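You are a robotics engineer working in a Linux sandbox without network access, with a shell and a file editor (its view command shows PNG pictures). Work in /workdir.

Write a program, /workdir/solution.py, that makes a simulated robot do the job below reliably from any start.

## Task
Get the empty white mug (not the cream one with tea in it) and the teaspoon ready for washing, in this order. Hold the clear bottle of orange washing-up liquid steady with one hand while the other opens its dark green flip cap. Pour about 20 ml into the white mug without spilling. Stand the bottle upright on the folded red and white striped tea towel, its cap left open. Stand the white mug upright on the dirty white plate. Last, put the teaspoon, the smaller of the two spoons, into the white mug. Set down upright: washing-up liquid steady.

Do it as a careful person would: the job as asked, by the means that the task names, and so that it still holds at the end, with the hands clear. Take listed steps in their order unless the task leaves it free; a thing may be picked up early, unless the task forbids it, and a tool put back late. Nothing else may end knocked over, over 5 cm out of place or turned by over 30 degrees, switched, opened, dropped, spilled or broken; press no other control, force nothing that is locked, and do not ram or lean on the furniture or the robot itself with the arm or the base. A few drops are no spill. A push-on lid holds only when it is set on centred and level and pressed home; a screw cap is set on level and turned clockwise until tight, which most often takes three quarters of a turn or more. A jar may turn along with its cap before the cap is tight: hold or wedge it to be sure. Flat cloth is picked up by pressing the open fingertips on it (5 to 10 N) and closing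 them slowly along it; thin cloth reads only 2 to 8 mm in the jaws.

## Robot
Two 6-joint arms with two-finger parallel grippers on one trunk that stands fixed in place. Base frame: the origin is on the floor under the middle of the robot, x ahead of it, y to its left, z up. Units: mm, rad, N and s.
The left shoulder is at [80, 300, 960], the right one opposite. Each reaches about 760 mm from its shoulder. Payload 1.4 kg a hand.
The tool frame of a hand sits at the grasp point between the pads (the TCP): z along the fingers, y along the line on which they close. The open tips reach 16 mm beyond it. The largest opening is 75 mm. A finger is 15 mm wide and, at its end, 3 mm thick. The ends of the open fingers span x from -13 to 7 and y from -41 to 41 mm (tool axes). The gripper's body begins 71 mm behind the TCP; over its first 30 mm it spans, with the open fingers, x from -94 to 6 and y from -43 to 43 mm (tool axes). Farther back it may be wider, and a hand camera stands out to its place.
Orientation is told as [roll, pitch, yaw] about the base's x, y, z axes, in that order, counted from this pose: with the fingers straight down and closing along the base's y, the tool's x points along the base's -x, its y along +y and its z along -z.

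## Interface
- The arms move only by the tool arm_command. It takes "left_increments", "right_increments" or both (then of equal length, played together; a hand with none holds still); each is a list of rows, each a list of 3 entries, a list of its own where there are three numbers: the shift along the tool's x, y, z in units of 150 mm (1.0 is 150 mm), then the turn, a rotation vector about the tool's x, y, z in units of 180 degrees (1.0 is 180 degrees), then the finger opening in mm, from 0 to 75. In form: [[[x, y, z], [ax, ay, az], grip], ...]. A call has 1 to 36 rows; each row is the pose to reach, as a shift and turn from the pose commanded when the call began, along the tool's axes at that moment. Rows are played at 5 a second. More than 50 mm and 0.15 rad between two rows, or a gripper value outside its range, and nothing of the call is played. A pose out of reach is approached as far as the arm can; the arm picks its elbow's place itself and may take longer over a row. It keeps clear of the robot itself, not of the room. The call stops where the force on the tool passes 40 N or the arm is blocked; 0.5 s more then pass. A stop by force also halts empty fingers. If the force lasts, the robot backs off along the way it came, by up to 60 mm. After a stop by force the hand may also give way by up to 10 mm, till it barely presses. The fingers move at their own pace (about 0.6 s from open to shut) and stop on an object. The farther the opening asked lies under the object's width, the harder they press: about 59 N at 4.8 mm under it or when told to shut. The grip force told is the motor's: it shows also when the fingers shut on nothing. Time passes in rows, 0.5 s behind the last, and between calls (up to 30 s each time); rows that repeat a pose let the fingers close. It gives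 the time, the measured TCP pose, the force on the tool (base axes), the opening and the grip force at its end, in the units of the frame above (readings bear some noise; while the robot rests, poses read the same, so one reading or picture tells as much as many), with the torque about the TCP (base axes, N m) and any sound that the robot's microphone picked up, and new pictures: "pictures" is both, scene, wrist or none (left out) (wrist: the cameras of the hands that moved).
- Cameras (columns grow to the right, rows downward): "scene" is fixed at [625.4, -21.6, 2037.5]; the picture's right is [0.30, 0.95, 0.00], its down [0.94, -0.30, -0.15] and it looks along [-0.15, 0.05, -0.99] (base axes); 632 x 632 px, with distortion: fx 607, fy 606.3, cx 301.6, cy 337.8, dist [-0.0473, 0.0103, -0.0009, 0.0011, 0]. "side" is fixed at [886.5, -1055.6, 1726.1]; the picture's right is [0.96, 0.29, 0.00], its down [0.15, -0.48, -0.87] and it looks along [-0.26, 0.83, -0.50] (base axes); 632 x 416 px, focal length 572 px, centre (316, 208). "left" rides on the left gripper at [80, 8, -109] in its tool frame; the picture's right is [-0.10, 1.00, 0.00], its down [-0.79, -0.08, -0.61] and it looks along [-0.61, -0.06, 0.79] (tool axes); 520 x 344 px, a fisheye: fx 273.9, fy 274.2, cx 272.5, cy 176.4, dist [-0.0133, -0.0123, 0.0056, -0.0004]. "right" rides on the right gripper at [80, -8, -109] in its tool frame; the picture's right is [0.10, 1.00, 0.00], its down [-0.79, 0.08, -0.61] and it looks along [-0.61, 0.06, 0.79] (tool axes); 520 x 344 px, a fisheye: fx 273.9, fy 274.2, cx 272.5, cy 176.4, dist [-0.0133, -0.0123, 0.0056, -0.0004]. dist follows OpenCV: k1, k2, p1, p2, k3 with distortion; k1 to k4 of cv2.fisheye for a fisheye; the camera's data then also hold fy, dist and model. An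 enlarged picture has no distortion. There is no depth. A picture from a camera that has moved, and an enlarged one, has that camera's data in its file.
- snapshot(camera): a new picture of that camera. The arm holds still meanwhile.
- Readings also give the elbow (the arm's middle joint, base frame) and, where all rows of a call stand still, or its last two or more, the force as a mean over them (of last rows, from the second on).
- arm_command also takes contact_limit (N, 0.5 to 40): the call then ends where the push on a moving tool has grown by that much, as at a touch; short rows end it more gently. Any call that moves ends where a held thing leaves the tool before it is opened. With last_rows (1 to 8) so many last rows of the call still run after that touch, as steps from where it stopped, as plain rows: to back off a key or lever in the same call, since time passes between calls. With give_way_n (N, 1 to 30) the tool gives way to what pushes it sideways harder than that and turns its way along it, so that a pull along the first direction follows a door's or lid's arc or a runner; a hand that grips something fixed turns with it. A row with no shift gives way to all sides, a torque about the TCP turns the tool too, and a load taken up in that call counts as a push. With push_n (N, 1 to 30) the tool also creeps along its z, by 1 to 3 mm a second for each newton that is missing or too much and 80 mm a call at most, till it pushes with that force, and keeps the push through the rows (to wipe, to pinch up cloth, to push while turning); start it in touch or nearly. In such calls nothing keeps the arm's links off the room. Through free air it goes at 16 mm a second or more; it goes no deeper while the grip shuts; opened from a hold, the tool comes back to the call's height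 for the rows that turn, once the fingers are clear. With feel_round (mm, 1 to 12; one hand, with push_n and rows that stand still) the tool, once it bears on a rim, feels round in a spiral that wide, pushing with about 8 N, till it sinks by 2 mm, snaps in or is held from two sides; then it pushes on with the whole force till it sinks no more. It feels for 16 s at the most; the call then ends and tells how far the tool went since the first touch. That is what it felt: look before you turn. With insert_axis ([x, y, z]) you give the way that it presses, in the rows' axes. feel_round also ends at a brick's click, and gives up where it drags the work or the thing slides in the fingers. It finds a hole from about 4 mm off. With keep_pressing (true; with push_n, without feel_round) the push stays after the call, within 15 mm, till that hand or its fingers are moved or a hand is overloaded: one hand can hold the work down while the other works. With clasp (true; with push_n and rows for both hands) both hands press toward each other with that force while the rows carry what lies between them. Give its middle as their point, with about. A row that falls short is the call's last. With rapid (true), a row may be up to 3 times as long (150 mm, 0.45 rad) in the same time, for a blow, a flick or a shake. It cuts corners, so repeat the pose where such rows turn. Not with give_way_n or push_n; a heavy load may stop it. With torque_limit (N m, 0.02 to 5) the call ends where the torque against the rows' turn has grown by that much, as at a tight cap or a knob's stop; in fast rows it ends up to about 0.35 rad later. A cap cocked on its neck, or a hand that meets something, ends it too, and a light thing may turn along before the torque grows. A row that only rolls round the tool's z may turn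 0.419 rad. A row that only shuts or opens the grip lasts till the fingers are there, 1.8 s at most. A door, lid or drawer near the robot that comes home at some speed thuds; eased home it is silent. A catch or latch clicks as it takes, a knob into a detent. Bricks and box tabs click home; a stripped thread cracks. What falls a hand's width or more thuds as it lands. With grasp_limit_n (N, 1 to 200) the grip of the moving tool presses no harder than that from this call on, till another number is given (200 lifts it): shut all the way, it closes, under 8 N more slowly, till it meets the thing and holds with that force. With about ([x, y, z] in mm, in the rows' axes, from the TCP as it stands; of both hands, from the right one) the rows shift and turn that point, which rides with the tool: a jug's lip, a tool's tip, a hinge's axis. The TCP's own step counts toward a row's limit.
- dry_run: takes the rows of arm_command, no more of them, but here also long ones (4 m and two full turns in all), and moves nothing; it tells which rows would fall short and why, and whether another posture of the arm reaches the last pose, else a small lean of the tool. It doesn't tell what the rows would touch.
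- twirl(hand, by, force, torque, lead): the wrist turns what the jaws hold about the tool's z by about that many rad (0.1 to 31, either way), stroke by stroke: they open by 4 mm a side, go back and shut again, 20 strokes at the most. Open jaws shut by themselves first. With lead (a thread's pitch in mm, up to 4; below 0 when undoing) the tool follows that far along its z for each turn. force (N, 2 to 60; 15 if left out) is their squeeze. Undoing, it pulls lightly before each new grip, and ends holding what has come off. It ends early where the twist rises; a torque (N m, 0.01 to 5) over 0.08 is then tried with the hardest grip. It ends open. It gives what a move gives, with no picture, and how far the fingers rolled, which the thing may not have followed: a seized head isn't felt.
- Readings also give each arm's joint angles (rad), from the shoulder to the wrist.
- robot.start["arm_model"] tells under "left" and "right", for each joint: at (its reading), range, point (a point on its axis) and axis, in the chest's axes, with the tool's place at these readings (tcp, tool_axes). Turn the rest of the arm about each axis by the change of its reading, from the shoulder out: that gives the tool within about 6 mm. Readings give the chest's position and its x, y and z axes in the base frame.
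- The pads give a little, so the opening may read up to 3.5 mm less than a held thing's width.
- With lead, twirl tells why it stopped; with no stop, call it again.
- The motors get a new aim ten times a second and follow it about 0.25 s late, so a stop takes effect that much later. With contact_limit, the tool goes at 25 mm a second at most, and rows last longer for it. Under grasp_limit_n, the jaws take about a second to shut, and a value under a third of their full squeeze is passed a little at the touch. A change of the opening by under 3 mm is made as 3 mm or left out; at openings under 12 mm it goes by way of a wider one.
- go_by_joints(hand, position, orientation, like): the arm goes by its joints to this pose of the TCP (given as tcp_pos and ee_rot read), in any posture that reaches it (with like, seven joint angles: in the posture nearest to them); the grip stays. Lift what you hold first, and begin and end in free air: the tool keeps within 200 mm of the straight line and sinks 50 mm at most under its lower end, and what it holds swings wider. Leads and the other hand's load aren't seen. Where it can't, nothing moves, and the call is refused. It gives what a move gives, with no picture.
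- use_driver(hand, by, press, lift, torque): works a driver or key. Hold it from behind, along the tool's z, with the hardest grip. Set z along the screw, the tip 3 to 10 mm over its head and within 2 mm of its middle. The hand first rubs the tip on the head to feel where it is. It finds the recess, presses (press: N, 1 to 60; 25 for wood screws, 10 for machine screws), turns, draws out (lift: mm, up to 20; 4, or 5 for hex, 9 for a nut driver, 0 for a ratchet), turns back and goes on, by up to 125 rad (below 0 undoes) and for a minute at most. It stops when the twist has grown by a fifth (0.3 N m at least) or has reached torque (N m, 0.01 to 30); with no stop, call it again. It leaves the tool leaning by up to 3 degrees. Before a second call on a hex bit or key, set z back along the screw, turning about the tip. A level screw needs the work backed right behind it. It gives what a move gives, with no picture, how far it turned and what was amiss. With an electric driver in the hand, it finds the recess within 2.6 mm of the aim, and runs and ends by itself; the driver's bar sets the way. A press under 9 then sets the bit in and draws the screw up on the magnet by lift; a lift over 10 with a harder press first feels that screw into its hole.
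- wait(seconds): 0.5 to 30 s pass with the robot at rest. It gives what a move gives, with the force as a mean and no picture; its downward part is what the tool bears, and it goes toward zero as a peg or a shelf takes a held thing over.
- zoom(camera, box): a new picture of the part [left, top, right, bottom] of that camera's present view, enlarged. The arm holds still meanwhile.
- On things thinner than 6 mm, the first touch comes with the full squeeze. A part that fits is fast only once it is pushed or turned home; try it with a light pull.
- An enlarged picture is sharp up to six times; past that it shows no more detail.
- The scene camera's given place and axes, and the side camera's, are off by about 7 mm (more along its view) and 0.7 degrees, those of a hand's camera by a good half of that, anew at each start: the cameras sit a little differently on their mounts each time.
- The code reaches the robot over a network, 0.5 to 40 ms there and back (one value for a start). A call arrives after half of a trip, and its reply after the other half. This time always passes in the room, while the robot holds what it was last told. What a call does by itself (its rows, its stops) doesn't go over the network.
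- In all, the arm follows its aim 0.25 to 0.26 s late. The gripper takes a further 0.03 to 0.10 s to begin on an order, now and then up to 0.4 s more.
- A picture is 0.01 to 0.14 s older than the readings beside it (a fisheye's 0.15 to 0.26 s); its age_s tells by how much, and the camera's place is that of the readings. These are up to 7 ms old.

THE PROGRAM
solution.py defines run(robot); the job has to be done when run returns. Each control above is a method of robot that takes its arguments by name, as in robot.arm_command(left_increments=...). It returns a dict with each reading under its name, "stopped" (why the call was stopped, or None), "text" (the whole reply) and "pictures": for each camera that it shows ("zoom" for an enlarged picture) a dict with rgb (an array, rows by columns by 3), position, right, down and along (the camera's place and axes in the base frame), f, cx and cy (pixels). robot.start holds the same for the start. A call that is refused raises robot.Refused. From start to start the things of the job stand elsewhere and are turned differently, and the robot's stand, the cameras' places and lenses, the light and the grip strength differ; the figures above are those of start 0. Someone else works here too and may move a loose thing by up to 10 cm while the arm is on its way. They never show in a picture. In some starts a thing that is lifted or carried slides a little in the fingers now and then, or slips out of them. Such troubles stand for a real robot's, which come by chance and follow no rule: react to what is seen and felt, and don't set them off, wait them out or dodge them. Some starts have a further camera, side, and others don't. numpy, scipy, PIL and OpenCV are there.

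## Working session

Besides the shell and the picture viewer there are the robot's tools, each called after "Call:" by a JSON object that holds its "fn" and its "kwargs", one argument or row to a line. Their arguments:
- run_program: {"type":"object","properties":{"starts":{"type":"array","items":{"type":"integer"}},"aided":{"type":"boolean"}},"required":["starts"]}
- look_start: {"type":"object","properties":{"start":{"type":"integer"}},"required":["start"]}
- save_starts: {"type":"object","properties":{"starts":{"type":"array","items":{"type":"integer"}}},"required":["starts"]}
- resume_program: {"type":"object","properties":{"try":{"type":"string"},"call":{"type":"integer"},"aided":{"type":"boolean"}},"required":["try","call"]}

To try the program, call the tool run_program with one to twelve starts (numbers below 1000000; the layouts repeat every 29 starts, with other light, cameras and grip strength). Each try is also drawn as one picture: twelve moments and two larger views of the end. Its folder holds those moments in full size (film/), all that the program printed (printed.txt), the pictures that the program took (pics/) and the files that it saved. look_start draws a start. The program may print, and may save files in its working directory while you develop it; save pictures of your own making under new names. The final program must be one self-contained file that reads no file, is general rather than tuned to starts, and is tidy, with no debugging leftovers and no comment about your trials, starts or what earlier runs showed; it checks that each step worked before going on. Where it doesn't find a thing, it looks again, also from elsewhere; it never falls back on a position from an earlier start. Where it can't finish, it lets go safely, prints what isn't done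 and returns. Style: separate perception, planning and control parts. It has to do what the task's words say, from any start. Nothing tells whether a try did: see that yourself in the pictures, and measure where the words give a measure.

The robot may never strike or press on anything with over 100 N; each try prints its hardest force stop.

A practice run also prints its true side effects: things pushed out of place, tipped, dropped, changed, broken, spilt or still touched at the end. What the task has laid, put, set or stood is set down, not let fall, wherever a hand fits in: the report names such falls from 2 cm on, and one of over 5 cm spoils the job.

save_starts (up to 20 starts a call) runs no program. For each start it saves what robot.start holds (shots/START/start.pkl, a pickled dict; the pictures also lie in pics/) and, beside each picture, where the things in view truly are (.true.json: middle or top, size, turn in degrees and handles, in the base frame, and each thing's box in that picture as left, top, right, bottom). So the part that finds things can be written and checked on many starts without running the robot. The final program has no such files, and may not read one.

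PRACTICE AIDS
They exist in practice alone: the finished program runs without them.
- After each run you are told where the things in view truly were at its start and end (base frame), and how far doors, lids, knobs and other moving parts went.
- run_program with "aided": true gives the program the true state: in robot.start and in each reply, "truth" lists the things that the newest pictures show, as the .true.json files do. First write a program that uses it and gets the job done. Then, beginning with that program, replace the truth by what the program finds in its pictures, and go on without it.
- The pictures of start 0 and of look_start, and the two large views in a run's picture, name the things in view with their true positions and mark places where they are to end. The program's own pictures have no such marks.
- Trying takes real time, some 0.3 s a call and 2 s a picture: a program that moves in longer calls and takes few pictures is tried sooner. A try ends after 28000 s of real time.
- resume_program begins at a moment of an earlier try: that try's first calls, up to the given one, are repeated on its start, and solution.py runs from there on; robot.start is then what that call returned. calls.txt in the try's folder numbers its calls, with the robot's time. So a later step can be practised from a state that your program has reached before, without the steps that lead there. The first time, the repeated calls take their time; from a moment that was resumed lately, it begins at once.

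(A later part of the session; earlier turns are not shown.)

```bash
cd /workdir; cat src/30_planning.py
```

```text
# ======================================================================================
# Planning: which hand takes a thing how, where it goes, and by which way
# ======================================================================================

CLUTTER_HEIGHT, LIFT = 105.0, 32.0
LEAST_ROOM, AMPLE_ROOM = 7.0, 30.0
OPENING = {"bottle": 75.0, "mug": 32.0, "spoon": 27.0}
TIGHT_OPENING = {"bottle": 62.0, "mug": 22.0, "spoon": 17.0}
LID_OPENING, LID_LIFT = 60.0, rad(40)
LID_MOVES = ("poised", "pinch", "lifted", "behind", "swept", "withdrawn")
TIP_CORNER = shift(7.0, 0.0, 16.0)
# The height that a hand aims at to look at a thing, and its pitch then.
VIEWS = {"bottle": (135, rad(25)), "mug": (MUG_HEIGHT, rad(58)), "plate": (PLATE_RIM, rad(62)), "spoon": (5, rad(65))}

# Things as obstacles: upright prisms round a line, as (from, to, hollow radius, thickness, bottom, top).
PRISMS = {
    "bottle": [((-19, 0), (19, 0), 0, 23, 0, 182), ((0, 0), (0, 0), 0, 18, 182, 223)],
    "open lid": [((0, 14), (0, 30), 0, 13, 210, 236)],
    "mug": [((0, 0), (0, 0), 37.7, 2, 0, MUG_HEIGHT), ((40, 0), (70, 0), 0, 8, 0, 87)],
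    "plate": [((0, 0), (0, 0), 85, 15, 0, PLATE_RIM), ((0, 0), (0, 0), 0, 75, 0, PLATE_WELL)],
    "towel": [((0, 0), (0, 0), 0, 90, 0, TOWEL_HEIGHT)] + [((-68, y), (68, -y), 0, 17, 0, TOWEL_HEIGHT)
                                                          for y in (-68, 68)],
    "spoon": [((-62, 0), (58, 0), 0, 12, 0, 14)],
}

# Whatever moves is a set of balls (x, y, z, radius).
BALLS = {
    "bottle": np.array([(x, 0, z, 23) for x in (-19, 19) for z in (20, 55, 90, 125, 160)]
                       + [(0, 0, 200, 18), (0, 27, 222, 14)]),
    "mug": np.array([(*point, 15) for z in (14, 48, 81) for point in ring(25, z, 6)]
                    + [(60, 0, 35, 18), (60, 0, 68, 18)]),
    "spoon": np.array([(-66, 0, 3, 4), (-40, 0, 5, 4), (-15, 0, 9, 4), (10, 0, 12, 4), (44, 0, 12, 13),
                       (64, 0, 10, 6)]),
}
FINGER = np.array([(x, radius, z, radius) for z, radius, xs in
                   ((14, 2, (5, -3)), (0, 3, (4, -14)), (-20, 5.5, (1.5, -15, -30)), (-38, 8, (-1, -25, -48)),
                    (-57, 11, (-4, -30, -56, -83))) for x in xs])
HAND = np.array([(x, y, -81, 10) for x in (-4, -30, -57, -84) for y in (-33, 0, 33)]
                + [(-44, 0, -118, 31), (-44, 0, -166, 42), (-80, 0, -101, 19),
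                   (30, 0, -112, 8), (55, 0, -117, 8), (88, 8, -121, 17), (88, -8, -121, 17)])
LINKS = {1: np.array([(0, 0, z, 44) for z in (150, 205, 264)]),
         2: np.array([(0, 0, z, 42) for z in (55, 110, 160, 205)]),
         3: np.array([(0, 0, 0, 48)]),
         4: np.array([(-40, 0, 0, 38)])}
MAST = np.array([(-30, 0, z, 45) for z in range(950, 1600, 50)], float)


def placed(pose, balls):
    centres = transform(pose, balls[:, :3])
    return np.concatenate([centres, np.broadcast_to(balls[:, 3:], centres.shape[:-1] + (1,))], -1)


def arm_balls(model, joints, opening, load=None):
    """The arm, fingers first, with a load of (name, grasp)."""
    frames = model.frames(joints)
    finger = FINGER + [0, opening / 2, 0, 0]
    parts = [placed(frames[-1], np.vstack([finger, finger * [1, -1, 1, 1], HAND]))]
    parts += [placed(frames[index], balls) for index, balls in LINKS.items()]
    if load is not None:
        parts.append(placed(frames[-1] @ inverse(load[1]), BALLS[load[0]]))
    return np.concatenate(parts, -2)


def prism_distance(sideways, height, bottom, top):
    upward = np.maximum(height - top, bottom - height)
    return np.hypot(np.maximum(sideways, 0), np.maximum(upward, 0)) + np.minimum(np.maximum(sideways, upward), 0)


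def ball_distance(balls, others):
    """The least gap between two sets of balls."""
    a, b = balls[..., :3], others[..., :3]
    squares = (a * a).sum(-1)[..., None] + (b * b).sum(-1)[..., None, :] - 2 * a @ np.swapaxes(b, -1, -2)
    return (np.sqrt(abs(squares)) - balls[..., 3:] - others[..., None, :, 3]).min((-1, -2))


def grasps_of(name):
    """The ways to hold a thing, as tool poses in its frame, and what each costs."""
    if name == "bottle":
        ways = [(turn("z", end) @ shift(-4, 0, height) @ pointing(skew, rad(pitch)),
                 (height - 134) / 80 + pitch / 30 + 2 * abs(skew))
                for end, (height, pitch), skew in
                product((0, np.pi), ((134, 0), (144, 0), (144, 6)), rad([0, -10, 10]))]
        ways += [(turn("z", yaw) @ shift(13 - pitch / 6, 0, COLLAR_FOOT + 5.5) @ pointing(0, rad(pitch))
                  @ inverse(TIP_CORNER), 0.6 + pitch / 100)
                 for yaw, pitch in product(rad(np.arange(0, 360, 15)), (0, 20, 40))]
    elif name == "mug":
        ways = [(turn("z", angle) @ shift(MUG_BORE + 1, side * (62 - pitch) / 3, MUG_HEIGHT - 12 - pitch / 4)
                 @ pointing(side * np.pi / 2, rad(pitch)) @ inverse(TIP_CORNER), (60 - pitch) / 50)
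                for angle, side, pitch in product(rad(np.arange(60, 301, 20)), (-1, 1), (30, 40, 50, 60))]
    else:
        pitches = (45, 55, 64, 72, 80, 88)
        by_handle = [(along, 0, pitch, abs(pitch - 82) / 40 + 0.8 * (along < -40))
                     for along, pitch in product((-56, -36, -26), pitches)]
        by_neck = [(4, lean, pitch, abs(pitch - 80) / 100 + (lean / 20) ** 2)
                   for lean, pitch in product((0, -9, 9, -17, 17, -25, 25), pitches)]
        ways = [(shift(along, -lean / 8) @ turn("x", rad(lean)) @ pointing(yaw, rad(pitch)) @ inverse(TIP_CORNER), cost)
                for (along, lean, pitch, cost), yaw in product(by_handle + by_neck, (0, np.pi))]
    return np.array([way[0] for way in ways]), np.array([way[1] for way in ways])


def by_collar(grasp):
    return place_of(grasp)[..., 2] > COLLAR_FOOT


def poised(name, hand):
    """Where the hand waits before it closes in on a thing, and where it withdraws to."""
    back, up = {"bottle": (48, 0), "mug": (0, 48), "spoon": (0, 35), "spoon in mug": (40, 25)}[name]
    return shift(z=up) @ hand @ shift(z=-back)


def lid_moves(bottle, yaw):
    """The hand poses of LID_MOVES, from the yaw given in the bottle's frame: the lid is pinched and
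    lifted, and then swept over with one finger."""
    aim = pointing(yaw, rad(6))
    reach = 9 + 5 * np.maximum(-np.sin(yaw), 0)
    pinch = shift(reach * np.cos(yaw), reach * np.sin(yaw) - 1.6, COLLAR_TOP + 2.5) @ aim @ inverse(TIP_CORNER)
    finger = shift(-7, np.sign(np.cos(yaw)) * LID_OPENING / 2, -5)
    behind, swept = (shift(0, y, COLLAR_TOP + 14) @ aim @ finger for y in (-22, 40 - 12 * abs(np.sin(yaw))))
    moves = [pinch @ shift(z=-42), pinch, hinged(LID_LIFT) @ pinch, behind, swept,
             shift(z=22) @ swept @ shift(z=-35)]
    return bottle[..., None, :, :] @ np.stack(moves, -3)


def pouring(spot, tilt):
    """The bottle's poses at these tilts, beside a mug at spot; it tips toward the spot's -y."""
    marks = rad([0, 20, 45, 60, 72, 85, 110])
    aside = np.interp(tilt, marks, [135, 95, 48, 26, 20, 20, 21])
    height = np.interp(tilt, marks, [COLLAR_TOP + LIFT + 5, 242, 200, 162, 134, 124, 121])
    return spot[..., None, :, :] @ shift(0, aside, height) @ turn("x", tilt) @ shift(z=-COLLAR_TOP)


def spoon_in_mug(mug, toward, lean, spin, height):
    """The spoon's poses over the mug and in it, its tip that high over the floor and leaning toward a yaw."""
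    hanging = turn("y", np.pi / 2 - lean) @ turn("x", spin) @ shift(-SPOON_LENGTH / 2, 0, -10)
    tips = np.stack([shift(0 * lean, 0, MUG_HEIGHT + 22), shift(36 * np.tan(lean), 0, MUG_FLOOR + height)], -3)
    return (shift(*place_of(mug)) @ turn("z", toward))[..., None, :, :] @ tips @ hanging[..., None, :, :]


@dataclass
class Choice:
    """A way to do something and its merit; -inf where there is none."""
    merit: float = -np.inf
    plan: object = None

    def __bool__(self):
        return bool(self.merit > -np.inf)


def best_of(merits, plans):
    if not len(merits):
        return Choice()
    best = int(np.argmax(merits))
    return Choice(merits[best], plans[best])


class Planner:
    """unrest shakes up the choice of grasps, so that one that has failed is not tried over and over."""

    def __init__(self, scene, arms):
        self.scene, self.arms, self.unrest = scene, arms, 0.0
        self.random = np.random.default_rng(0)

    def other(self, arm):
        return next(other for other in self.arms if other is not arm)

    # --- Room and reach

    def room(self, balls, without=None, floor=0.0):
        """The least gap between balls and the scene without one thing. floor is added to their gaps to the worktop."""
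        height = balls[..., 2] - WORKTOP
        gaps = [height + floor, prism_distance(look_up(self.scene.clutter, cells(balls)), height, -500, CLUTTER_HEIGHT)]
        for name, pose in self.scene.poses.items():
            if name == without:
                continue
            local = transform(inverse(pose), balls[..., :3])
            parts = PRISMS[name] + (PRISMS["open lid"] if name == "bottle" and self.scene.lid_angle > 0 else [])
            for start, end, hollow, thickness, bottom, top in parts:
                line, point = np.subtract(end, start), local[..., :2] - start
                nearest = (point @ line / (line @ line + 1e-9)).clip(0, 1)[..., None] * line
                sideways = abs(length(point - nearest) - hollow) - thickness
                gaps.append(prism_distance(sideways, local[..., 2], bottom or -500, top))
        return (np.min(gaps, 0) - balls[..., 3]).min(-1)

    def rate(self, arm, poses, opening, name, load=None, beside=None, least_slack=0.04, touching=False, tight=False):
        """The merit of each run of hand poses [n, k, 4, 4] at a thing, by its room and its slack to the joints'
        limits. The fingers may be touching the worktop, and where it is tight they may graze other things."""
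        joints, slack = arm.model.solve(poses)
        merits, slack = np.full(len(poses), -np.inf), slack.min(-1) - least_slack
        for batch in np.array_split(np.flatnonzero(slack > 0), 1 + (slack > 0).sum() // 200):
            if not len(batch):
                continue
            balls = arm_balls(arm.model, joints[batch], opening, load)
            fingers = np.arange(balls.shape[-2]) < 2 * len(FINGER)
            balls[..., 3] -= tight * (4 + 6 * fingers)
            room = self.room(balls, name, touching * AMPLE_ROOM * fingers)
            if beside is not None:
                room = np.minimum(room, ball_distance(balls, beside[batch, None]))
            room = room.min(-1)
            merit = np.sqrt(room.clip(0, AMPLE_ROOM) / AMPLE_ROOM) * 2 + np.sqrt(slack[batch].clip(0, 0.3) / 0.3)
            merits[batch] = np.where(room > LEAST_ROOM, merit, -np.inf)
        return merits

    def rate_hold(self, arm, name, hands, tight=False, **options):
        """The merit of taking or leaving a standing thing with these hand poses."""
        poses = np.stack([hands, poised(name, hands), shift(z=LIFT) @ hands], 1)
        opening = (TIGHT_OPENING if tight else OPENING)[name]
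        return self.rate(arm, poses, opening, name, touching=name == "spoon", tight=tight, **options)

    def finger_opening(self, arm, name, grasp):
        """How far the fingers open to take a thing."""
        roomy = self.rate_hold(arm, name, self.scene.poses[name] @ grasp[None])[0] > -np.inf
        return (OPENING if roomy else TIGHT_OPENING)[name]

    def free_spots(self, name, count, arms):
        """Poses within these arms' range in which a thing can stand on bare worktop that has been seen."""
        random = np.random.default_rng(0)
        places = GRID[::3, ::3][self.scene.bare[::3, ::3] > 15]
        places = places[np.all([length(places - arm.model.origin[:2]) < 730 for arm in arms], 0)]
        if not len(places):
            return np.zeros((0, 4, 4))
        spots = standing(*random.choice(places, count).T, random.uniform(-np.pi, np.pi, count))
        footprint = placed(spots, BALLS[name] * [1, 1, 0, 1])
        on_top = (look_up(self.scene.bare, cells(footprint)) - footprint[..., 3]).min(-1)
        return spots[(on_top > 18) & (self.room(footprint, name, floor=500) > 20)]

    def travel(self, name, spots):
        """The cost of moving a thing to each spot."""
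        here = self.scene.poses[name]
        return length(place_of(spots) - place_of(here)) / 600 + abs(wrap(yaw_of(spots) - yaw_of(here))) / 8

    # --- Tasks: each tells how well an arm can do it with a given grasp

    def opening(self, arm, grasp):
        """Where the bottle is to stand while the other hand opens it, and that hand's yaw in the bottle's frame."""
        if by_collar(grasp):
            return Choice()
        stations = np.concatenate([self.scene.poses["bottle"][None], self.free_spots("bottle", 5000, self.arms)])
        holding = self.rate_hold(arm, "bottle", stations @ grasp) - self.travel("bottle", stations)
        holding[0] += 0.3
        stations, holding = stations[holding > -np.inf], holding[holding > -np.inf]
        skews = rad(np.arange(-40, 41, 10))
        station, skew = (index.ravel() for index in np.indices((len(stations), len(skews))))
        yaws = (np.pi if grasp[0, 2] > 0 else 0) + skews[skew]
        holder = arm_balls(arm.model, arm.model.solve(stations @ grasp)[0], BOTTLE_THICKNESS)
        merits = self.rate(self.other(arm), lid_moves(stations[station], yaws), LID_OPENING, "bottle",
                           beside=holder[station])
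        merits = (merits + holding[station]) / 2 - skews[skew] ** 2
        return best_of(merits, list(zip(stations[station], yaws)))

    def pour(self, arm, grasp):
        """How the frame of pouring() is to be turned about the mug."""
        if by_collar(grasp):
            return Choice()
        spots = self.scene.poses["mug"] @ turn("z", rad(np.arange(0, 360, 6)))
        hands = pouring(spots, rad([0, 20, 45, 60, 72, 85, 106])) @ grasp
        merits = self.rate(arm, hands, BOTTLE_THICKNESS, "bottle", load=("bottle", grasp))
        return best_of(merits - self.travel("bottle", hands[:, 0] @ inverse(grasp)) / 2, spots)

    def standing_on(self, name, support):
        return lambda arm, grasp: self.stand(arm, grasp, name, support)

    def stand(self, arm, grasp, name, support):
        """Where the bottle is to stand on the towel, or the mug on the plate."""
        centre = self.scene.poses[support]
        shorts = np.arange(0, 55, 3) if support == "towel" else np.array([0, 8])
        short, yaw = (grid.ravel() for grid in np.meshgrid(shorts, rad(np.arange(0, 360, 4))))
        inward = arm.model.origin[:2] - place_of(centre)[:2]
        spots = standing(*(place_of(centre)[:2] + short[:, None] * inward / length(inward)).T, yaw,
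                         WORKTOP + SUPPORT_HEIGHT[support])
        merits = self.rate_hold(arm, name, spots @ grasp, least_slack=0.0 if support == "towel" else 0.04)
        return best_of(merits - short / 40 - (short / 28) ** 4 - self.travel(name, spots) / 2, spots)

    def insert(self, arm, grasp):
        """How the spoon goes into the mug: the arguments of spoon_in_mug()."""
        leanings = [(0, 0)] + list(product(rad(np.arange(0, 360, 45)), rad([10, 20])))
        ways = np.array([(*leaning, spin, height) for leaning, spin, height in
                         product(leanings, rad(np.arange(0, 360, 15)), (1.0, 12.0))])
        over, inside = np.moveaxis(spoon_in_mug(self.scene.poses["mug"], *ways.T) @ grasp, 1, 0)
        poses = np.stack([over, inside, poised("spoon in mug", inside)], 1)
        return best_of(self.rate(arm, poses, OPENING["spoon"], "spoon") - 3 * ways[:, 1] ** 2 - ways[:, 3] / 30, ways)

    # --- Choosing hand and grasp

    def next_hold(self, name, task, then=None):
        """How to take a thing for a task, and if possible for the task then as well: (arm, grasp, None), or
        (arm, grasp, spot) where it is first to be put down at spot and taken anew."""
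        def worth(arm, grasp):
            merit = task(arm, grasp).merit
            return merit - 1.5 * (then is not None and merit > -np.inf and then(arm, grasp).merit < 0.3)

        def ranked(holds):
            return sorted((hold for hold in holds if hold[2] > -np.inf), key=lambda hold: -hold[2])

        def new_holds(tight):
            hands = self.scene.poses[name] @ grasps
            return ranked((arm, grasp, merit) for arm in self.arms
                          for grasp, merit in zip(grasps, self.rate_hold(arm, name, hands, tight) - costs))

        grasps, costs = grasps_of(name)
        usable = ~by_collar(grasps) | (self.scene.lid_angle == 0)
        grasps, costs = grasps[usable], costs[usable] + self.random.uniform(0, self.unrest, usable.sum())
        takes = [(arm, arm.grasp, 0.0) for arm in self.arms if arm.held == name] or new_holds(False) or new_holds(True)
        if not takes:
            raise Trouble(f"no hand can take the {name} where it is")
        worths = [worth(arm, grasp) for arm, grasp, _ in takes]
        best = np.argmax(np.add(worths, [merit for _, _, merit in takes]))
        if worths[best] < 1.0:
            uses = ranked((arm, grasp, worth(arm, grasp) - cost) for arm in self.arms
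                          for grasp, cost in zip(grasps, costs))
            uses = [use for use in uses if use[2] > worths[best] + 0.6]
            relay = self.relay(name, takes[:30], uses[:16], 1500) or self.relay(name, takes, uses[:60], 6000)
            if relay:
                return relay.plan
        if worths[best] == -np.inf:
            raise Trouble(f"no hold on the {name} would serve")
        return *takes[best][:2], None

    def relay(self, name, takes, uses, count):
        """The best spot to put a thing with one of the holds takes, so that one of the holds uses can be had."""
        best = Choice()
        for pair in product(self.arms, repeat=2):
            spots = self.free_spots(name, count, pair)
            first, second = ([hold for hold in holds if hold[0] is arm] for holds, arm in zip((takes, uses), pair))
            if first and second and len(spots):
                leaving, retaking = (np.array([self.rate_hold(arm, name, spots @ grasp, least_slack=0.08) + merit
                                               for arm, grasp, merit in holds]) for holds in (first, second))
                choice = best_of(leaving.max(0) + retaking.max(0) - self.travel(name, spots),
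                                 [(*first[take][:2], spot) for take, spot in zip(leaving.argmax(0), spots)])
                best = max(best, choice, key=lambda entry: entry.merit)
        return best

    def rest(self, arm):
        """Where the held thing can be put down."""
        spots = self.free_spots(arm.held, 6000, [arm])
        choice = best_of(self.rate_hold(arm, arm.held, spots @ arm.grasp) - 2 * self.travel(arm.held, spots), spots)
        if not choice:
            raise Trouble(f"there is no place to put the {arm.held} down")
        return choice.plan

    @staticmethod
    def retreat(arm):
        """Where an empty hand goes to come away from what it was at: up if it points down, else back."""
        steps = [(50, 0), (35, 0), (35, 25), (15, 45)] if arm.pose[2, 2] < -0.35 else [(12, 50), (0, 45), (25, 25)]
        poses = [shift(z=up) @ arm.pose @ shift(z=-back) for up, back in steps]
        return next((pose for pose in poses if arm.model.solve(straight(arm.pose, pose))[1].min() > -0.08), arm.pose)

    def viewpoint(self, arm, name, then):
        """Joint angles from which the hand's camera sees a thing from a safe distance, near the hand pose then."""
        height, best_pitch = VIEWS[name]
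        yaw, pitch, distance = np.array(list(product(rad(np.arange(-180, 180, 10)), rad(np.arange(-20, 21, 10)),
                                                     (110, 150, 200, 260, 330)))).T
        hands = shift(*transform(self.scene.poses[name], height * UP)) @ pointing(yaw, best_pitch + pitch)
        joints, slack = arm.model.solve(hands @ shift(z=-distance))
        joints, costs = joints[slack > 0.05], (4 * abs(pitch) + distance / 150)[slack > 0.05]
        if not len(joints):
            return Choice()
        costs += length(joints - arm.model.solve(then)[0]) - self.clearance(arm, joints).clip(max=55) / 10
        return best_of(-costs, joints)

    # --- Ways

    def clearance(self, arm, joints):
        """The gap between the arm, with what it holds, and everything else."""
        other = self.other(arm)
        balls = arm_balls(arm.model, joints, arm.gap, (arm.held, arm.grasp) if arm.held else None)
        robot = np.vstack([arm_balls(other.model, other.joints, other.gap), MAST])
        return np.minimum(self.room(balls, arm.held), ball_distance(balls, robot))

    def free_way(self, arm, goal):
        """A joint path through free air."""
        start = arm.joints
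        between = start + self.random.uniform(0, 1, (120, 1)) * (goal - start)
        raised = arm.model.solve(shift(*self.random.uniform((-120, -60, 20), (20, 60, 200), (120, 3)).T)
                                 @ arm.model.pose(between))[0]
        vias = np.vstack([raised, between + self.random.normal(0, 0.35, (120, 6)), [PARKED]])
        vias = vias[((vias > arm.model.LIMITS[0] + 0.1) & (vias < arm.model.LIMITS[1] - 0.1)).all(-1)]
        return self._way(arm, start, goal, vias, (500, 450, 350, 220, 170, 110), 45,
                         lambda joints: (joints, np.ones(len(joints))))

    def carrying_way(self, arm, start, goal):
        """A joint path that takes the held thing, upright and low, from one raised pose to another."""
        ahead = np.arctan2(arm.grasp[1, 2], arm.grasp[0, 2])
        start, goal = (np.array([*place_of(pose), wrap(yaw_of(pose) + ahead)]) for pose in (start, goal))
        vias = start + self.random.uniform(0, 1, (300, 1)) * (goal - start)
        vias += self.random.normal(0, 1, (300, 4)) * (90, 90, 0, 0.5)
        vias[:, 2] += self.random.choice([0, 0, 15, 25], 300)
        vias = np.vstack([[end + [0, 0, rise, 0] for end in (start, goal) for rise in (25, 95, 130)], vias])

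        def solve(states):
            return arm.model.solve(standing(*states[:, :2].T, states[:, 3] - ahead, states[:, 2]) @ arm.grasp)
        return self._way(arm, start, goal, vias, (1, 1, 3, 150), 24, solve)

    def _way(self, arm, start, goal, vias, weights, wanted, solve):
        """The shortest chain of straight legs that keeps the wanted gap, or less where the ends have less."""
        def gaps(states):
            joints, slack = solve(states)
            return np.where(slack > -0.03, self.clearance(arm, joints), -np.inf)

        def leg(a, b):
            return np.linspace(a, b, 2 + int(length((b - a) * weights) / 12))

        ends, via_gaps = gaps(np.array([start, goal])), gaps(vias)
        for gap, growth, count in ((wanted, 0.25, 50), (wanted * 0.6, 0.08, 80), (LEAST_ROOM, 0.0, 200)):
            def blocked(states):
                near_ends = (ends - 3 + growth * length((states[:, None] - [start, goal]) * weights)).min(-1)
                return gaps(states) < np.minimum(gap, near_ends)

            nodes = np.vstack([start, goal, vias[via_gaps > gap][:count]])
            costs, clear = length((nodes[:, None] - nodes) * weights) + 30, set()
            while True:
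                before = dijkstra(costs, indices=1, return_predecessors=True)[1]
                chain = [0]
                while before[chain[-1]] >= 0:
                    chain.append(before[chain[-1]])
                legs = list(zip(chain, chain[1:]))
                if not legs:
                    break
                if clear.issuperset(legs):
                    return solve(np.vstack([leg(nodes[a], nodes[b]) for a, b in legs]))[0]
                for a, b in set(legs) - clear:
                    if blocked(leg(nodes[a], nodes[b])).any():
                        costs[a, b] = costs[b, a] = 0
                    else:
                        clear.add((a, b))
        raise Trouble(f"the {arm.side} arm finds no clear way")
```

```bash
cd /workdir; cat src/40_control.py
```

```text
# ======================================================================================
# Control: moving the soft arms
# ======================================================================================

BRISK, STEADY, GENTLE = 36.0, 22.0, 9.0


class Stopped(Trouble):
    """The robot has ended a move by itself."""


class Link:
    """The line to the robot; it keeps the newest readings."""

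    def __init__(self, robot):
        self.robot = robot
        self.readings = dict(robot.start)
        self.arms = [Arm(self, side) for side in ("left", "right")]

    def attempt(self, control, **arguments):
        """The reply to a call, or None if it is refused."""
        try:
            reply = getattr(self.robot, control)(**arguments)
        except self.robot.Refused:
            return None
        self.readings.update(reply)
        return reply

    def call(self, control, **arguments):
        reply = self.attempt(control, **arguments)
        if reply is None:
            raise Trouble(f"{control} was refused")
        return reply


class Arm:
    """Follows joint paths, aiming beyond them by what friction and the load take away."""

    STIFFNESS = np.array([40.0, 40.0, 40.0, 10.0, 10.0, 10.0])
    FRICTION = np.array([4.0, 9.0, 8.0, 9.0, 6.0, 6.0]) / 1000
    ROCKING = np.outer(np.linspace(2.5, 0, 11) * (-1) ** np.arange(11), FRICTION * [1, 1, -1, 1, 1, 1])
    MOST_BIAS, ROWS_PER_CALL, TURN_PER_MM = 0.025, 36, 0.0036

    def __init__(self, link, side):
        self.link, self.side = link, side
        self.nominal, self.model = (Kinematics(side, link.readings["chest position"]) for _ in range(2))
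        self.aim = self.joints
        self.bias = np.zeros(6)
        self.heading = np.zeros(6)
        self.opening = 75.0
        self.weight, self.weight_centre = 0.0, np.zeros(3)
        self.held, self.grasp, self.width = None, None, None
        self.lifted = self.slipped = False

    @property
    def joints(self):
        return np.delete(np.array(self.link.readings[self.side + "_joint angles"]), 2)

    @property
    def pose(self):
        return self.model.pose(self.joints)

    @property
    def gap(self):
        return self.link.readings[self.side + "_opening"]

    @property
    def laden(self):
        return self.weight > 1

    def sag(self, joints):
        """How far each joint gives under one newton of load."""
        return -self.model.jacobian(joints, self.weight_centre)[..., 2] / 1000 / self.STIFFNESS

    def follow(self, path, pace=STEADY, weight=None, free=True):
        """Follow a joint path. weight is the load at its end; free says that nothing is touched there."""
        before, self.weight = self.weight, self.weight if weight is None else weight
        path = self._paced(path, pace)
        weights = np.linspace(before, self.weight, len(path) + 1)[1:]
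        self._play(path + self._lead(path) - weights[:, None] * self.sag(path))
        if free:
            if not self.laden and abs(path[-1] - self.joints).max() > 0.02:
                self._hop(self.aim)
            self._learn(path[-1] - self.joints)

    def trace(self, poses, pace=STEADY, **options):
        path, slack = self.model.solve(poses)
        if slack.min() < -0.12:
            raise Trouble(f"the {self.side} hand cannot reach along its way")
        self.follow(path, pace, **options)

    def glide(self, pose, pace=STEADY, **options):
        self.trace(straight(self.pose, pose), pace, **options)

    def settle(self, pose, tolerance=2.0):
        """Come to rest within tolerance of a pose in free air. A light hand rocks its joints out of their friction."""
        for _ in range(3 if self.laden else 5):
            miss = inverse(self.pose) @ pose
            distance = length(place_of(miss))
            if distance < tolerance and length(rotation_vector(miss)) < max(0.02, tolerance / 120):
                return
            if self.laden or distance > 8:
                self.glide(pose, GENTLE)
            else:
                goal, self.heading = self.model.solve(pose)[0], np.zeros(6)
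                self._play_rows(goal + self.bias + self.ROCKING)
                self._learn(goal - self.joints)

    def touch_down(self, pose, above, yielding=3.5):
        """Sink toward a pose in steps, from that far above it, till the hand trails by yielding more than it did."""
        self.glide(shift(z=above) @ pose, GENTLE, free=False)
        lags = [place_of(self.pose - pose)[2] - above]
        for height in np.arange(above - 5, -27, -5):
            self.trace(straight(shift(z=height + 5) @ pose, shift(z=height) @ pose), GENTLE, free=False)
            lags.append(place_of(self.pose - pose)[2] - height)
            if lags[-1] > max(min(lags), 0) + yielding:
                break

    def bear_down(self, depth):
        """Give up the load's weight and aim that much lower than the hand is."""
        self.glide(shift(z=-depth) @ self.pose, GENTLE, weight=0.0, free=False)

    def beat(self, poses):
        """Pass through these poses at five a second."""
        path = self.model.solve(poses)[0]
        self._play_rows(path + self._lead(path) - self.weight * self.sag(path), rapid=True)

    def fingers(self, opening, squeeze=200):
        self.opening = float(opening)
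        self._send(np.array([self.aim] * 3), grasp_limit_n=squeeze)

    def take(self, name, grasp):
        self.held, self.grasp, self.width = name, grasp, self.gap
        self.lifted = self.slipped = False

    def release(self, opening):
        self.held, self.weight = None, 0.0
        self.fingers(opening)

    def regain(self):
        """A stop leaves the motors' aim unknown: set it anew, so that the arm stays where it is."""
        self.aim = self.joints
        self._go_by_joints(self.joints + self.bias - self.weight * self.sag(self.joints))

    def _play(self, aims):
        """Rows take the lag of a laden arm for a blockage, so that one goes in hops."""
        if not self.laden:
            return self._play_rows(aims)
        for aim in aims:
            if not self._hop(aim):
                self._play_rows([aim])

    def _play_rows(self, aims, rapid=False):
        """Send the motors through these joint angles, one row each where a row can step that far."""
        aims = np.vstack([self.aim, aims])
        travel, spin = self._steps(aims)
        parts = np.ceil(np.maximum(travel / 48, spin / 0.145).clip(1e-9) / (3 if rapid else 1)).astype(int)
        rows = np.concatenate([np.linspace(a, b, n + 1)[1:] for a, b, n in zip(aims, aims[1:], parts)])
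        for batch in np.array_split(rows, -(-len(rows) // self.ROWS_PER_CALL)):
            self._send(batch, rapid=rapid)

    def _send(self, aims, **options):
        rows = [[(place_of(move) / 150).tolist(), (rotation_vector(move) / np.pi).tolist(), self.opening]
                for move in inverse(self.nominal.pose(self.aim)) @ self.nominal.pose(aims)]
        reply = self.link.call("arm_command", **{self.side + "_increments": rows}, **options)
        self.aim = aims[-1]
        self._check(reply)

    def _hop(self, aim):
        """Set the motors' aim outright, and tell whether the robot allowed it."""
        reply = self._go_by_joints(aim)
        if reply:
            self._check(reply)
        return bool(reply)

    def _go_by_joints(self, aim):
        pose = self.nominal.pose(aim)
        angles = Rotation.from_matrix(pose[:3, :3] * [-1, 1, -1]).as_euler("xyz")
        reply = self.link.attempt("go_by_joints", hand=self.side, position=place_of(pose).tolist(),
                                  orientation=angles.tolist(), like=np.insert(aim, 2, 0).tolist())
        if reply:
            self.aim = aim
        return reply

    def _check(self, reply):
        slipped = self.held and not self.slipped and self.gap < max(self.width - 8, 0.8)
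        if slipped:
            self.slipped = True
        if reply["stopped"]:
            for arm in self.link.arms:
                arm.regain()
        if slipped:
            raise Trouble(f"the {self.held} has slipped")
        if reply["stopped"]:
            raise Stopped(f"the {self.side} arm {reply['stopped']}")

    def _learn(self, miss):
        """Put a miss down to the load as far as it fits, and else to a bias of the joints."""
        if self.laden:
            sag = self.sag(self.joints)
            extra = -0.6 * (sag @ miss) / (sag @ sag)
            self.weight, miss = self.weight + extra, miss + extra * sag
        self.bias = (self.bias + 0.5 * miss).clip(-self.MOST_BIAS, self.MOST_BIAS)

    def _steps(self, path):
        poses = self.nominal.pose(path)
        moves = inverse(poses[:-1]) @ poses[1:]
        return length(place_of(moves)), length(rotation_vector(moves))

    def _paced(self, path, pace):
        """The path in rows of at most pace mm, eased at both ends, or in somewhat longer hops."""
        travel, spin = self._steps(path)
        along = np.concatenate([[0], np.cumsum(np.maximum(travel, spin / self.TURN_PER_MM) + 1e-6)])
        if self.laden or along[-1] < 6:
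            speed = np.ones(int(along[-1] / pace / 1.5) + 1)
        else:
            rows = np.arange(int(along[-1] / pace + 2.5))
            speed = np.minimum(np.minimum(rows, rows[::-1]) + 1, 3)
        marks = np.cumsum(speed) / speed.sum() * along[-1]
        return np.stack([np.interp(marks, along, joint) for joint in path.T], -1)

    def _lead(self, path):
        """The learnt bias, and a lead over friction in the way that each joint last moved."""
        last, leads = self.joints, []
        for joints in path:
            moving = abs(joints - last) > 0.0015
            self.heading = np.where(moving, np.sign(joints - last), self.heading)
            last = np.where(moving, joints, last)
            leads.append(self.bias + self.FRICTION * (1 + self.weight / 5) * self.heading)
        return np.array(leads)
```

```bash
cd /workdir; cat src/50_job.py
```

```text
# ======================================================================================
# The job
# ======================================================================================

ROUNDS = 12
WEIGHT = {"bottle": 2.9, "mug": 2.6, "spoon": 0.0}
HELD_WIDTH = {"bottle": (26, 52), "mug": (1.0, 12), "spoon": (1.0, 13)}
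# How far a thing creeps on ahead of the hand as the soft wrist gives way over it.
CREEP = {"bottle": 1.0, "mug": 10.0, "spoon": 0.0}
SQUEEZE = {"bottle": 200, "mug": 200, "spoon": 14}
LID_WIDTH = (24, 30.2)
LID_AJAR, LID_OPEN, LID_OPEN_TO_POUR = rad(40), rad(70), rad(105)
DOSE, FLOW = 20.0, 8.5
READY_TILT, POURING_TILT = rad(72), rad(108)
LOOKOUTS = np.array([[swivel, 0.1, 1.2, 1.3, np.pi / 2, 0.0] for swivel in (0.4, -0.2)])


class Job:
    def __init__(self, robot):
        self.link = Link(robot)
        self.arms = self.link.arms
        self.eyes = Eyes(self.link, self.arms)
        self.scene = self.eyes.scene
        self.planner = Planner(self.scene, self.arms)
        self.pours, self.mouth_before_spoon = 0, None

    def run(self):
        for arm in self.arms:
            with suppress(Trouble):
                arm.glide(shift(-30, 0, 125) @ arm.pose, BRISK)
                arm.follow(np.linspace(arm.joints, PARKED, 30), BRISK)
        for _ in range(ROUNDS):
            try:
                self.clear_hands()
                self.survey()
                if self.undone():
                    self.calibrate()
                for _ in range(8):
                    if not self.undone():
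                        return
                    self.undone()[0][1]()
            except Trouble as trouble:
                print(f"Looking again, as {trouble}.")
                self.planner.unrest += 0.15
        self.give_up()

    def give_up(self):
        try:
            self.clear_hands()
        except Trouble as trouble:
            print(f"The hands could not be cleared, as {trouble}.")
        print("Not done:", "; ".join(step for step, _ in self.undone()))

    def undone(self):
        scene = self.scene
        poured = self.pours > 1 or self.pours == 1 and scene.liquid_in_mug is not False
        steps = [("open the cap", scene.lid_angle > (LID_OPEN if poured else LID_OPEN_TO_POUR), self.open_cap),
                 ("pour into the mug", poured, self.pour),
                 ("stand the bottle on the towel", self.stands("bottle", "towel", 62),
                  lambda: self.stand("bottle", "towel")),
                 ("stand the mug on the plate", self.stands("mug", "plate", 22), lambda: self.stand("mug", "plate")),
                 ("put the teaspoon into the mug", scene.spoon_in_mug, self.put_spoon_in)]
        return [(step, action) for step, done, action in steps if not done]

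    def stands(self, name, support, tolerance):
        return ({name, support} <= set(self.scene.poses) and self.holder(name) is None
                and self.scene.distance(name, support) < tolerance)

    def holder(self, name):
        return next((arm for arm in self.arms if arm.held == name), None)

    # --- The steps

    def open_cap(self):
        planner = self.planner
        holder, (station, yaw) = self.hold("bottle", planner.opening, then=planner.pour)
        if not np.allclose(station, self.scene.poses["bottle"]):
            self.set_down(holder, station)
        for _ in range(2):
            self.flip_lid(planner.other(holder), yaw)
            self.eyes.look_at_lid()
            if self.scene.lid_angle > LID_OPEN_TO_POUR:
                return
        raise Trouble("the cap has not opened")

    def flip_lid(self, arm, yaw):
        """Pinch the lid and lift it off its seat, and then sweep it over with one finger."""
        def move(name):
            return lid_moves(self.scene.poses["bottle"], yaw)[LID_MOVES.index(name)]
        arm.fingers(LID_OPENING)
        self.look_at(arm, "bottle", move("poised"))
        self.go(arm, move("poised"))
        self.eyes.sight(arm, "cap")
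        arm.settle(move("poised"))
        if self.scene.lid_angle < LID_AJAR:
            arm.glide(move("pinch"), GENTLE)
            self.eyes.sight(arm, "cap")
            self.pinch_lid(arm, move("pinch"))
            bottle = self.scene.poses["bottle"]
            arc = hinged(np.linspace(0, LID_LIFT - self.scene.lid_angle / 2, 12))
            with suppress(Stopped):
                arm.trace(bottle @ arc @ inverse(bottle) @ arm.pose, GENTLE, free=False)
            arm.fingers(LID_OPENING)
        arm.glide(move("behind"), GENTLE)
        arm.glide(move("swept"), GENTLE, free=False)
        arm.glide(move("withdrawn"))
        self.scene.lid_angle = LID_OPEN
        self.go(arm, PARKED)

    @staticmethod
    def pinch_lid(arm, hand):
        """Shut the fingers on the lid. Too low they meet the wider collar, and too high nothing."""
        for _ in range(5):
            arm.settle(hand, 1.2)
            arm.fingers(0)
            if LID_WIDTH[0] < arm.gap < LID_WIDTH[1]:
                return
            hand = shift(z=2 if arm.gap > LID_WIDTH[0] else -3) @ hand
            arm.fingers(LID_OPENING)
        raise Trouble("the fingers missed the lid")

    def pour(self):
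        arm, spot = self.hold("bottle", self.planner.pour, then=self.planner.standing_on("bottle", "towel"))
        beside = inverse(self.scene.poses["mug"]) @ spot

        def hands(tilts):
            return pouring(self.scene.poses["mug"] @ beside, np.asarray(tilts)) @ arm.grasp
        self.carry(arm, pouring(spot, np.zeros(1))[0])
        self.eyes.confirm("mug", self.robot_balls())
        try:
            arm.trace(hands(np.linspace(0, rad(58), 20)))
            self.eyes.watch_pouring(arm)
            arm.settle(hands([READY_TILT])[0], 4)
            ramp = np.linspace(READY_TILT, POURING_TILT, 4)
            tilts = [*ramp[1:], *[POURING_TILT] * (round(5 * DOSE / FLOW) - 3), *ramp[-2:0:-1]]
            self.pours, self.scene.liquid_in_mug = self.pours + 1, None
            with suppress(Stopped):
                arm.beat(hands([*tilts, *np.linspace(READY_TILT, 0, 16)]))
        finally:
            tilt = np.arccos(min((arm.pose @ inverse(arm.grasp))[2, 2], 1.0))
            arm.trace(hands(np.linspace(min(tilt, READY_TILT), 0, 25)))
        self.eyes.look_for_liquid(self.robot_balls())

    def stand(self, name, support):
        arm, spot = self.hold(name, self.planner.standing_on(name, support))
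        self.set_down(arm, spot, support)
        self.let_go(arm)
        self.survey()

    def put_spoon_in(self):
        mouth = self.eyes.mug_mouth()
        arm, way = self.hold("spoon", self.planner.insert)
        over, inside = spoon_in_mug(self.scene.poses["mug"], *way)
        self.carry(arm, over)
        arm.settle(over @ arm.grasp)
        self.eyes.confirm("mug", self.robot_balls())
        arm.glide(inside @ arm.grasp, GENTLE, free=False)
        self.mouth_before_spoon = mouth
        arm.release(OPENING["spoon"])
        arm.glide(poised("spoon in mug", inside @ arm.grasp))
        self.go(arm, PARKED)
        self.survey()

    # --- Handling things

    def hold(self, name, task, then=None):
        """Get a hold that serves a task, by way of new grasps where need be. Gives the arm and the task's plan."""
        for _ in range(4):
            arm, grasp, spot = self.planner.next_hold(name, task, then)
            if not arm.held:
                self.grip(arm, name, grasp)
            if spot is not None:
                self.set_down(arm, spot)
                self.let_go(arm)
                self.survey()
            elif choice := task(arm, grasp):
                return arm, choice.plan
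        raise Trouble(f"the {name} has been taken too often")

    def grip(self, arm, name, grasp):
        def hand():
            return self.scene.poses[name] @ grasp
        arm.fingers(self.planner.finger_opening(arm, name, grasp))
        self.look_at(arm, name, hand())
        self.go(arm, poised(name, hand()))
        part = "cap" if by_collar(grasp) else name
        self.eyes.sight(arm, part)
        arm.settle(poised(name, hand()))
        if name == "spoon":
            arm.touch_down(hand(), 6, 6)
            arm.fingers(14)
            arm.bear_down(10)
        else:
            arm.glide(hand(), GENTLE)
            if name == "bottle":
                self.eyes.sight(arm, part)
            arm.settle(hand())
        arm.fingers(0, SQUEEZE[name])
        if not HELD_WIDTH[name][0] < arm.gap < HELD_WIDTH[name][1]:
            raise Trouble(f"the fingers missed the {name}")
        arm.take(name, grasp)

    def lift(self, arm):
        if not arm.lifted:
            arm.lifted = True
            arm.weight_centre = transform(inverse(arm.grasp), 55 * UP)
            raised = shift(z=LIFT) @ self.scene.poses[arm.held] @ arm.grasp
            arm.glide(raised, GENTLE, weight=WEIGHT[arm.held])
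            arm.settle(raised, 5)

    def carry(self, arm, goal):
        self.lift(arm)
        start = arm.pose @ inverse(arm.grasp)
        if arm.held == "spoon" and min(start[2, 2], goal[2, 2]) < 0.9:
            self.go(arm, goal @ arm.grasp)
        else:
            arm.follow(self.planner.carrying_way(arm, start, goal), BRISK if arm.laden else STEADY)
        self.scene.poses[arm.held] = goal

    def set_down(self, arm, spot, support=None):
        ahead = (spot @ arm.grasp)[:2, 2]
        spot = shift(*-CREEP[arm.held] * ahead) @ spot
        self.carry(arm, shift(z=LIFT) @ spot)
        if support:
            self.eyes.confirm(support, self.robot_balls())
        arm.settle(shift(z=LIFT) @ spot @ arm.grasp, 5)
        arm.touch_down(spot @ arm.grasp, 14)
        arm.bear_down(1)
        arm.lifted = False
        self.scene.poses[arm.held] = self.scene.supported(arm.pose @ inverse(arm.grasp))

    def let_go(self, arm):
        arm.release(OPENING[arm.held])
        self.withdraw(arm)

    def withdraw(self, arm):
        arm.glide(self.planner.retreat(arm), GENTLE)
        self.go(arm, PARKED)

    def clear_hands(self):
        """Put down what is held and park both arms, an empty one first."""
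        for arm in sorted(self.arms, key=lambda arm: arm.held is not None):
            if arm.held:
                if arm.lifted and not arm.slipped:
                    self.set_down(arm, self.planner.rest(arm))
                elif arm.lifted and arm.gap > 20:
                    arm.touch_down(shift(z=-50) @ arm.pose, 50)
                    arm.bear_down(1)
                self.let_go(arm)
            elif length(arm.joints - PARKED) > 0.2:
                arm.fingers(arm.opening or 40 + 35 * (arm.gap > 15))
                self.withdraw(arm)

    # --- Moving and looking

    def go(self, arm, goal):
        """Move through free air to joint angles or to a hand pose."""
        arm.follow(self.planner.free_way(arm, goal if goal.ndim == 1 else arm.model.solve(goal)[0]), BRISK)

    def robot_balls(self):
        return np.vstack([arm_balls(arm.model, arm.joints, arm.gap, (arm.held, arm.grasp) if arm.held else None)
                          for arm in self.arms])

    def survey(self):
        """Find the things, with both arms parked, and see what is in the mug."""
        self.eyes.renew_overview()
        for name in ("plate", "towel", "bottle", "mug"):
            self.search(name)
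        if self.mouth_before_spoon is not None:
            self.eyes.look_for_spoon_in_mug(self.mouth_before_spoon)
            self.mouth_before_spoon = None
        if self.scene.spoon_in_mug:
            self.scene.poses["spoon"] = spoon_in_mug(self.scene.poses["mug"], *np.zeros(4))[1]
        else:
            self.eyes.look_for_liquid(self.robot_balls())
            self.search("spoon")
        self.eyes.map_worktop(self.robot_balls())

    def search(self, name):
        """Look for a thing from above, and else from the hands' lookouts, high over the worktop."""
        if self.eyes.find(name):
            return
        for arm, lookout in product(self.arms, LOOKOUTS):
            arm.follow(np.linspace(arm.joints, lookout, 30), BRISK)
            found = self.eyes.find(name, arm)
            arm.follow(np.linspace(arm.joints, PARKED, 30), BRISK)
            if found:
                self.eyes.find(name)
                return
        raise Trouble(f"the {name} is not to be seen")

    def look_at(self, arm, name, then):
        viewpoint = self.planner.viewpoint(arm, name, then)
        if not viewpoint:
            raise Trouble(f"the {arm.side} hand finds no place to look at the {name} from")
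        self.go(arm, viewpoint.plan)
        self.eyes.sight(arm, name)

    def calibrate(self):
        """Bring each arm into agreement with the scene camera, by a look at the plate or the mug."""
        self.eyes.forget_calibration()
        poses = self.scene.poses
        for arm in self.arms:
            nearest = min(("plate", "mug"), key=lambda name: length(place_of(poses[name]) - arm.model.origin))
            if self.planner.viewpoint(arm, nearest, arm.pose):
                self.look_at(arm, nearest, arm.pose)
                self.go(arm, PARKED)


def run(robot):
    Job(robot).run()
```

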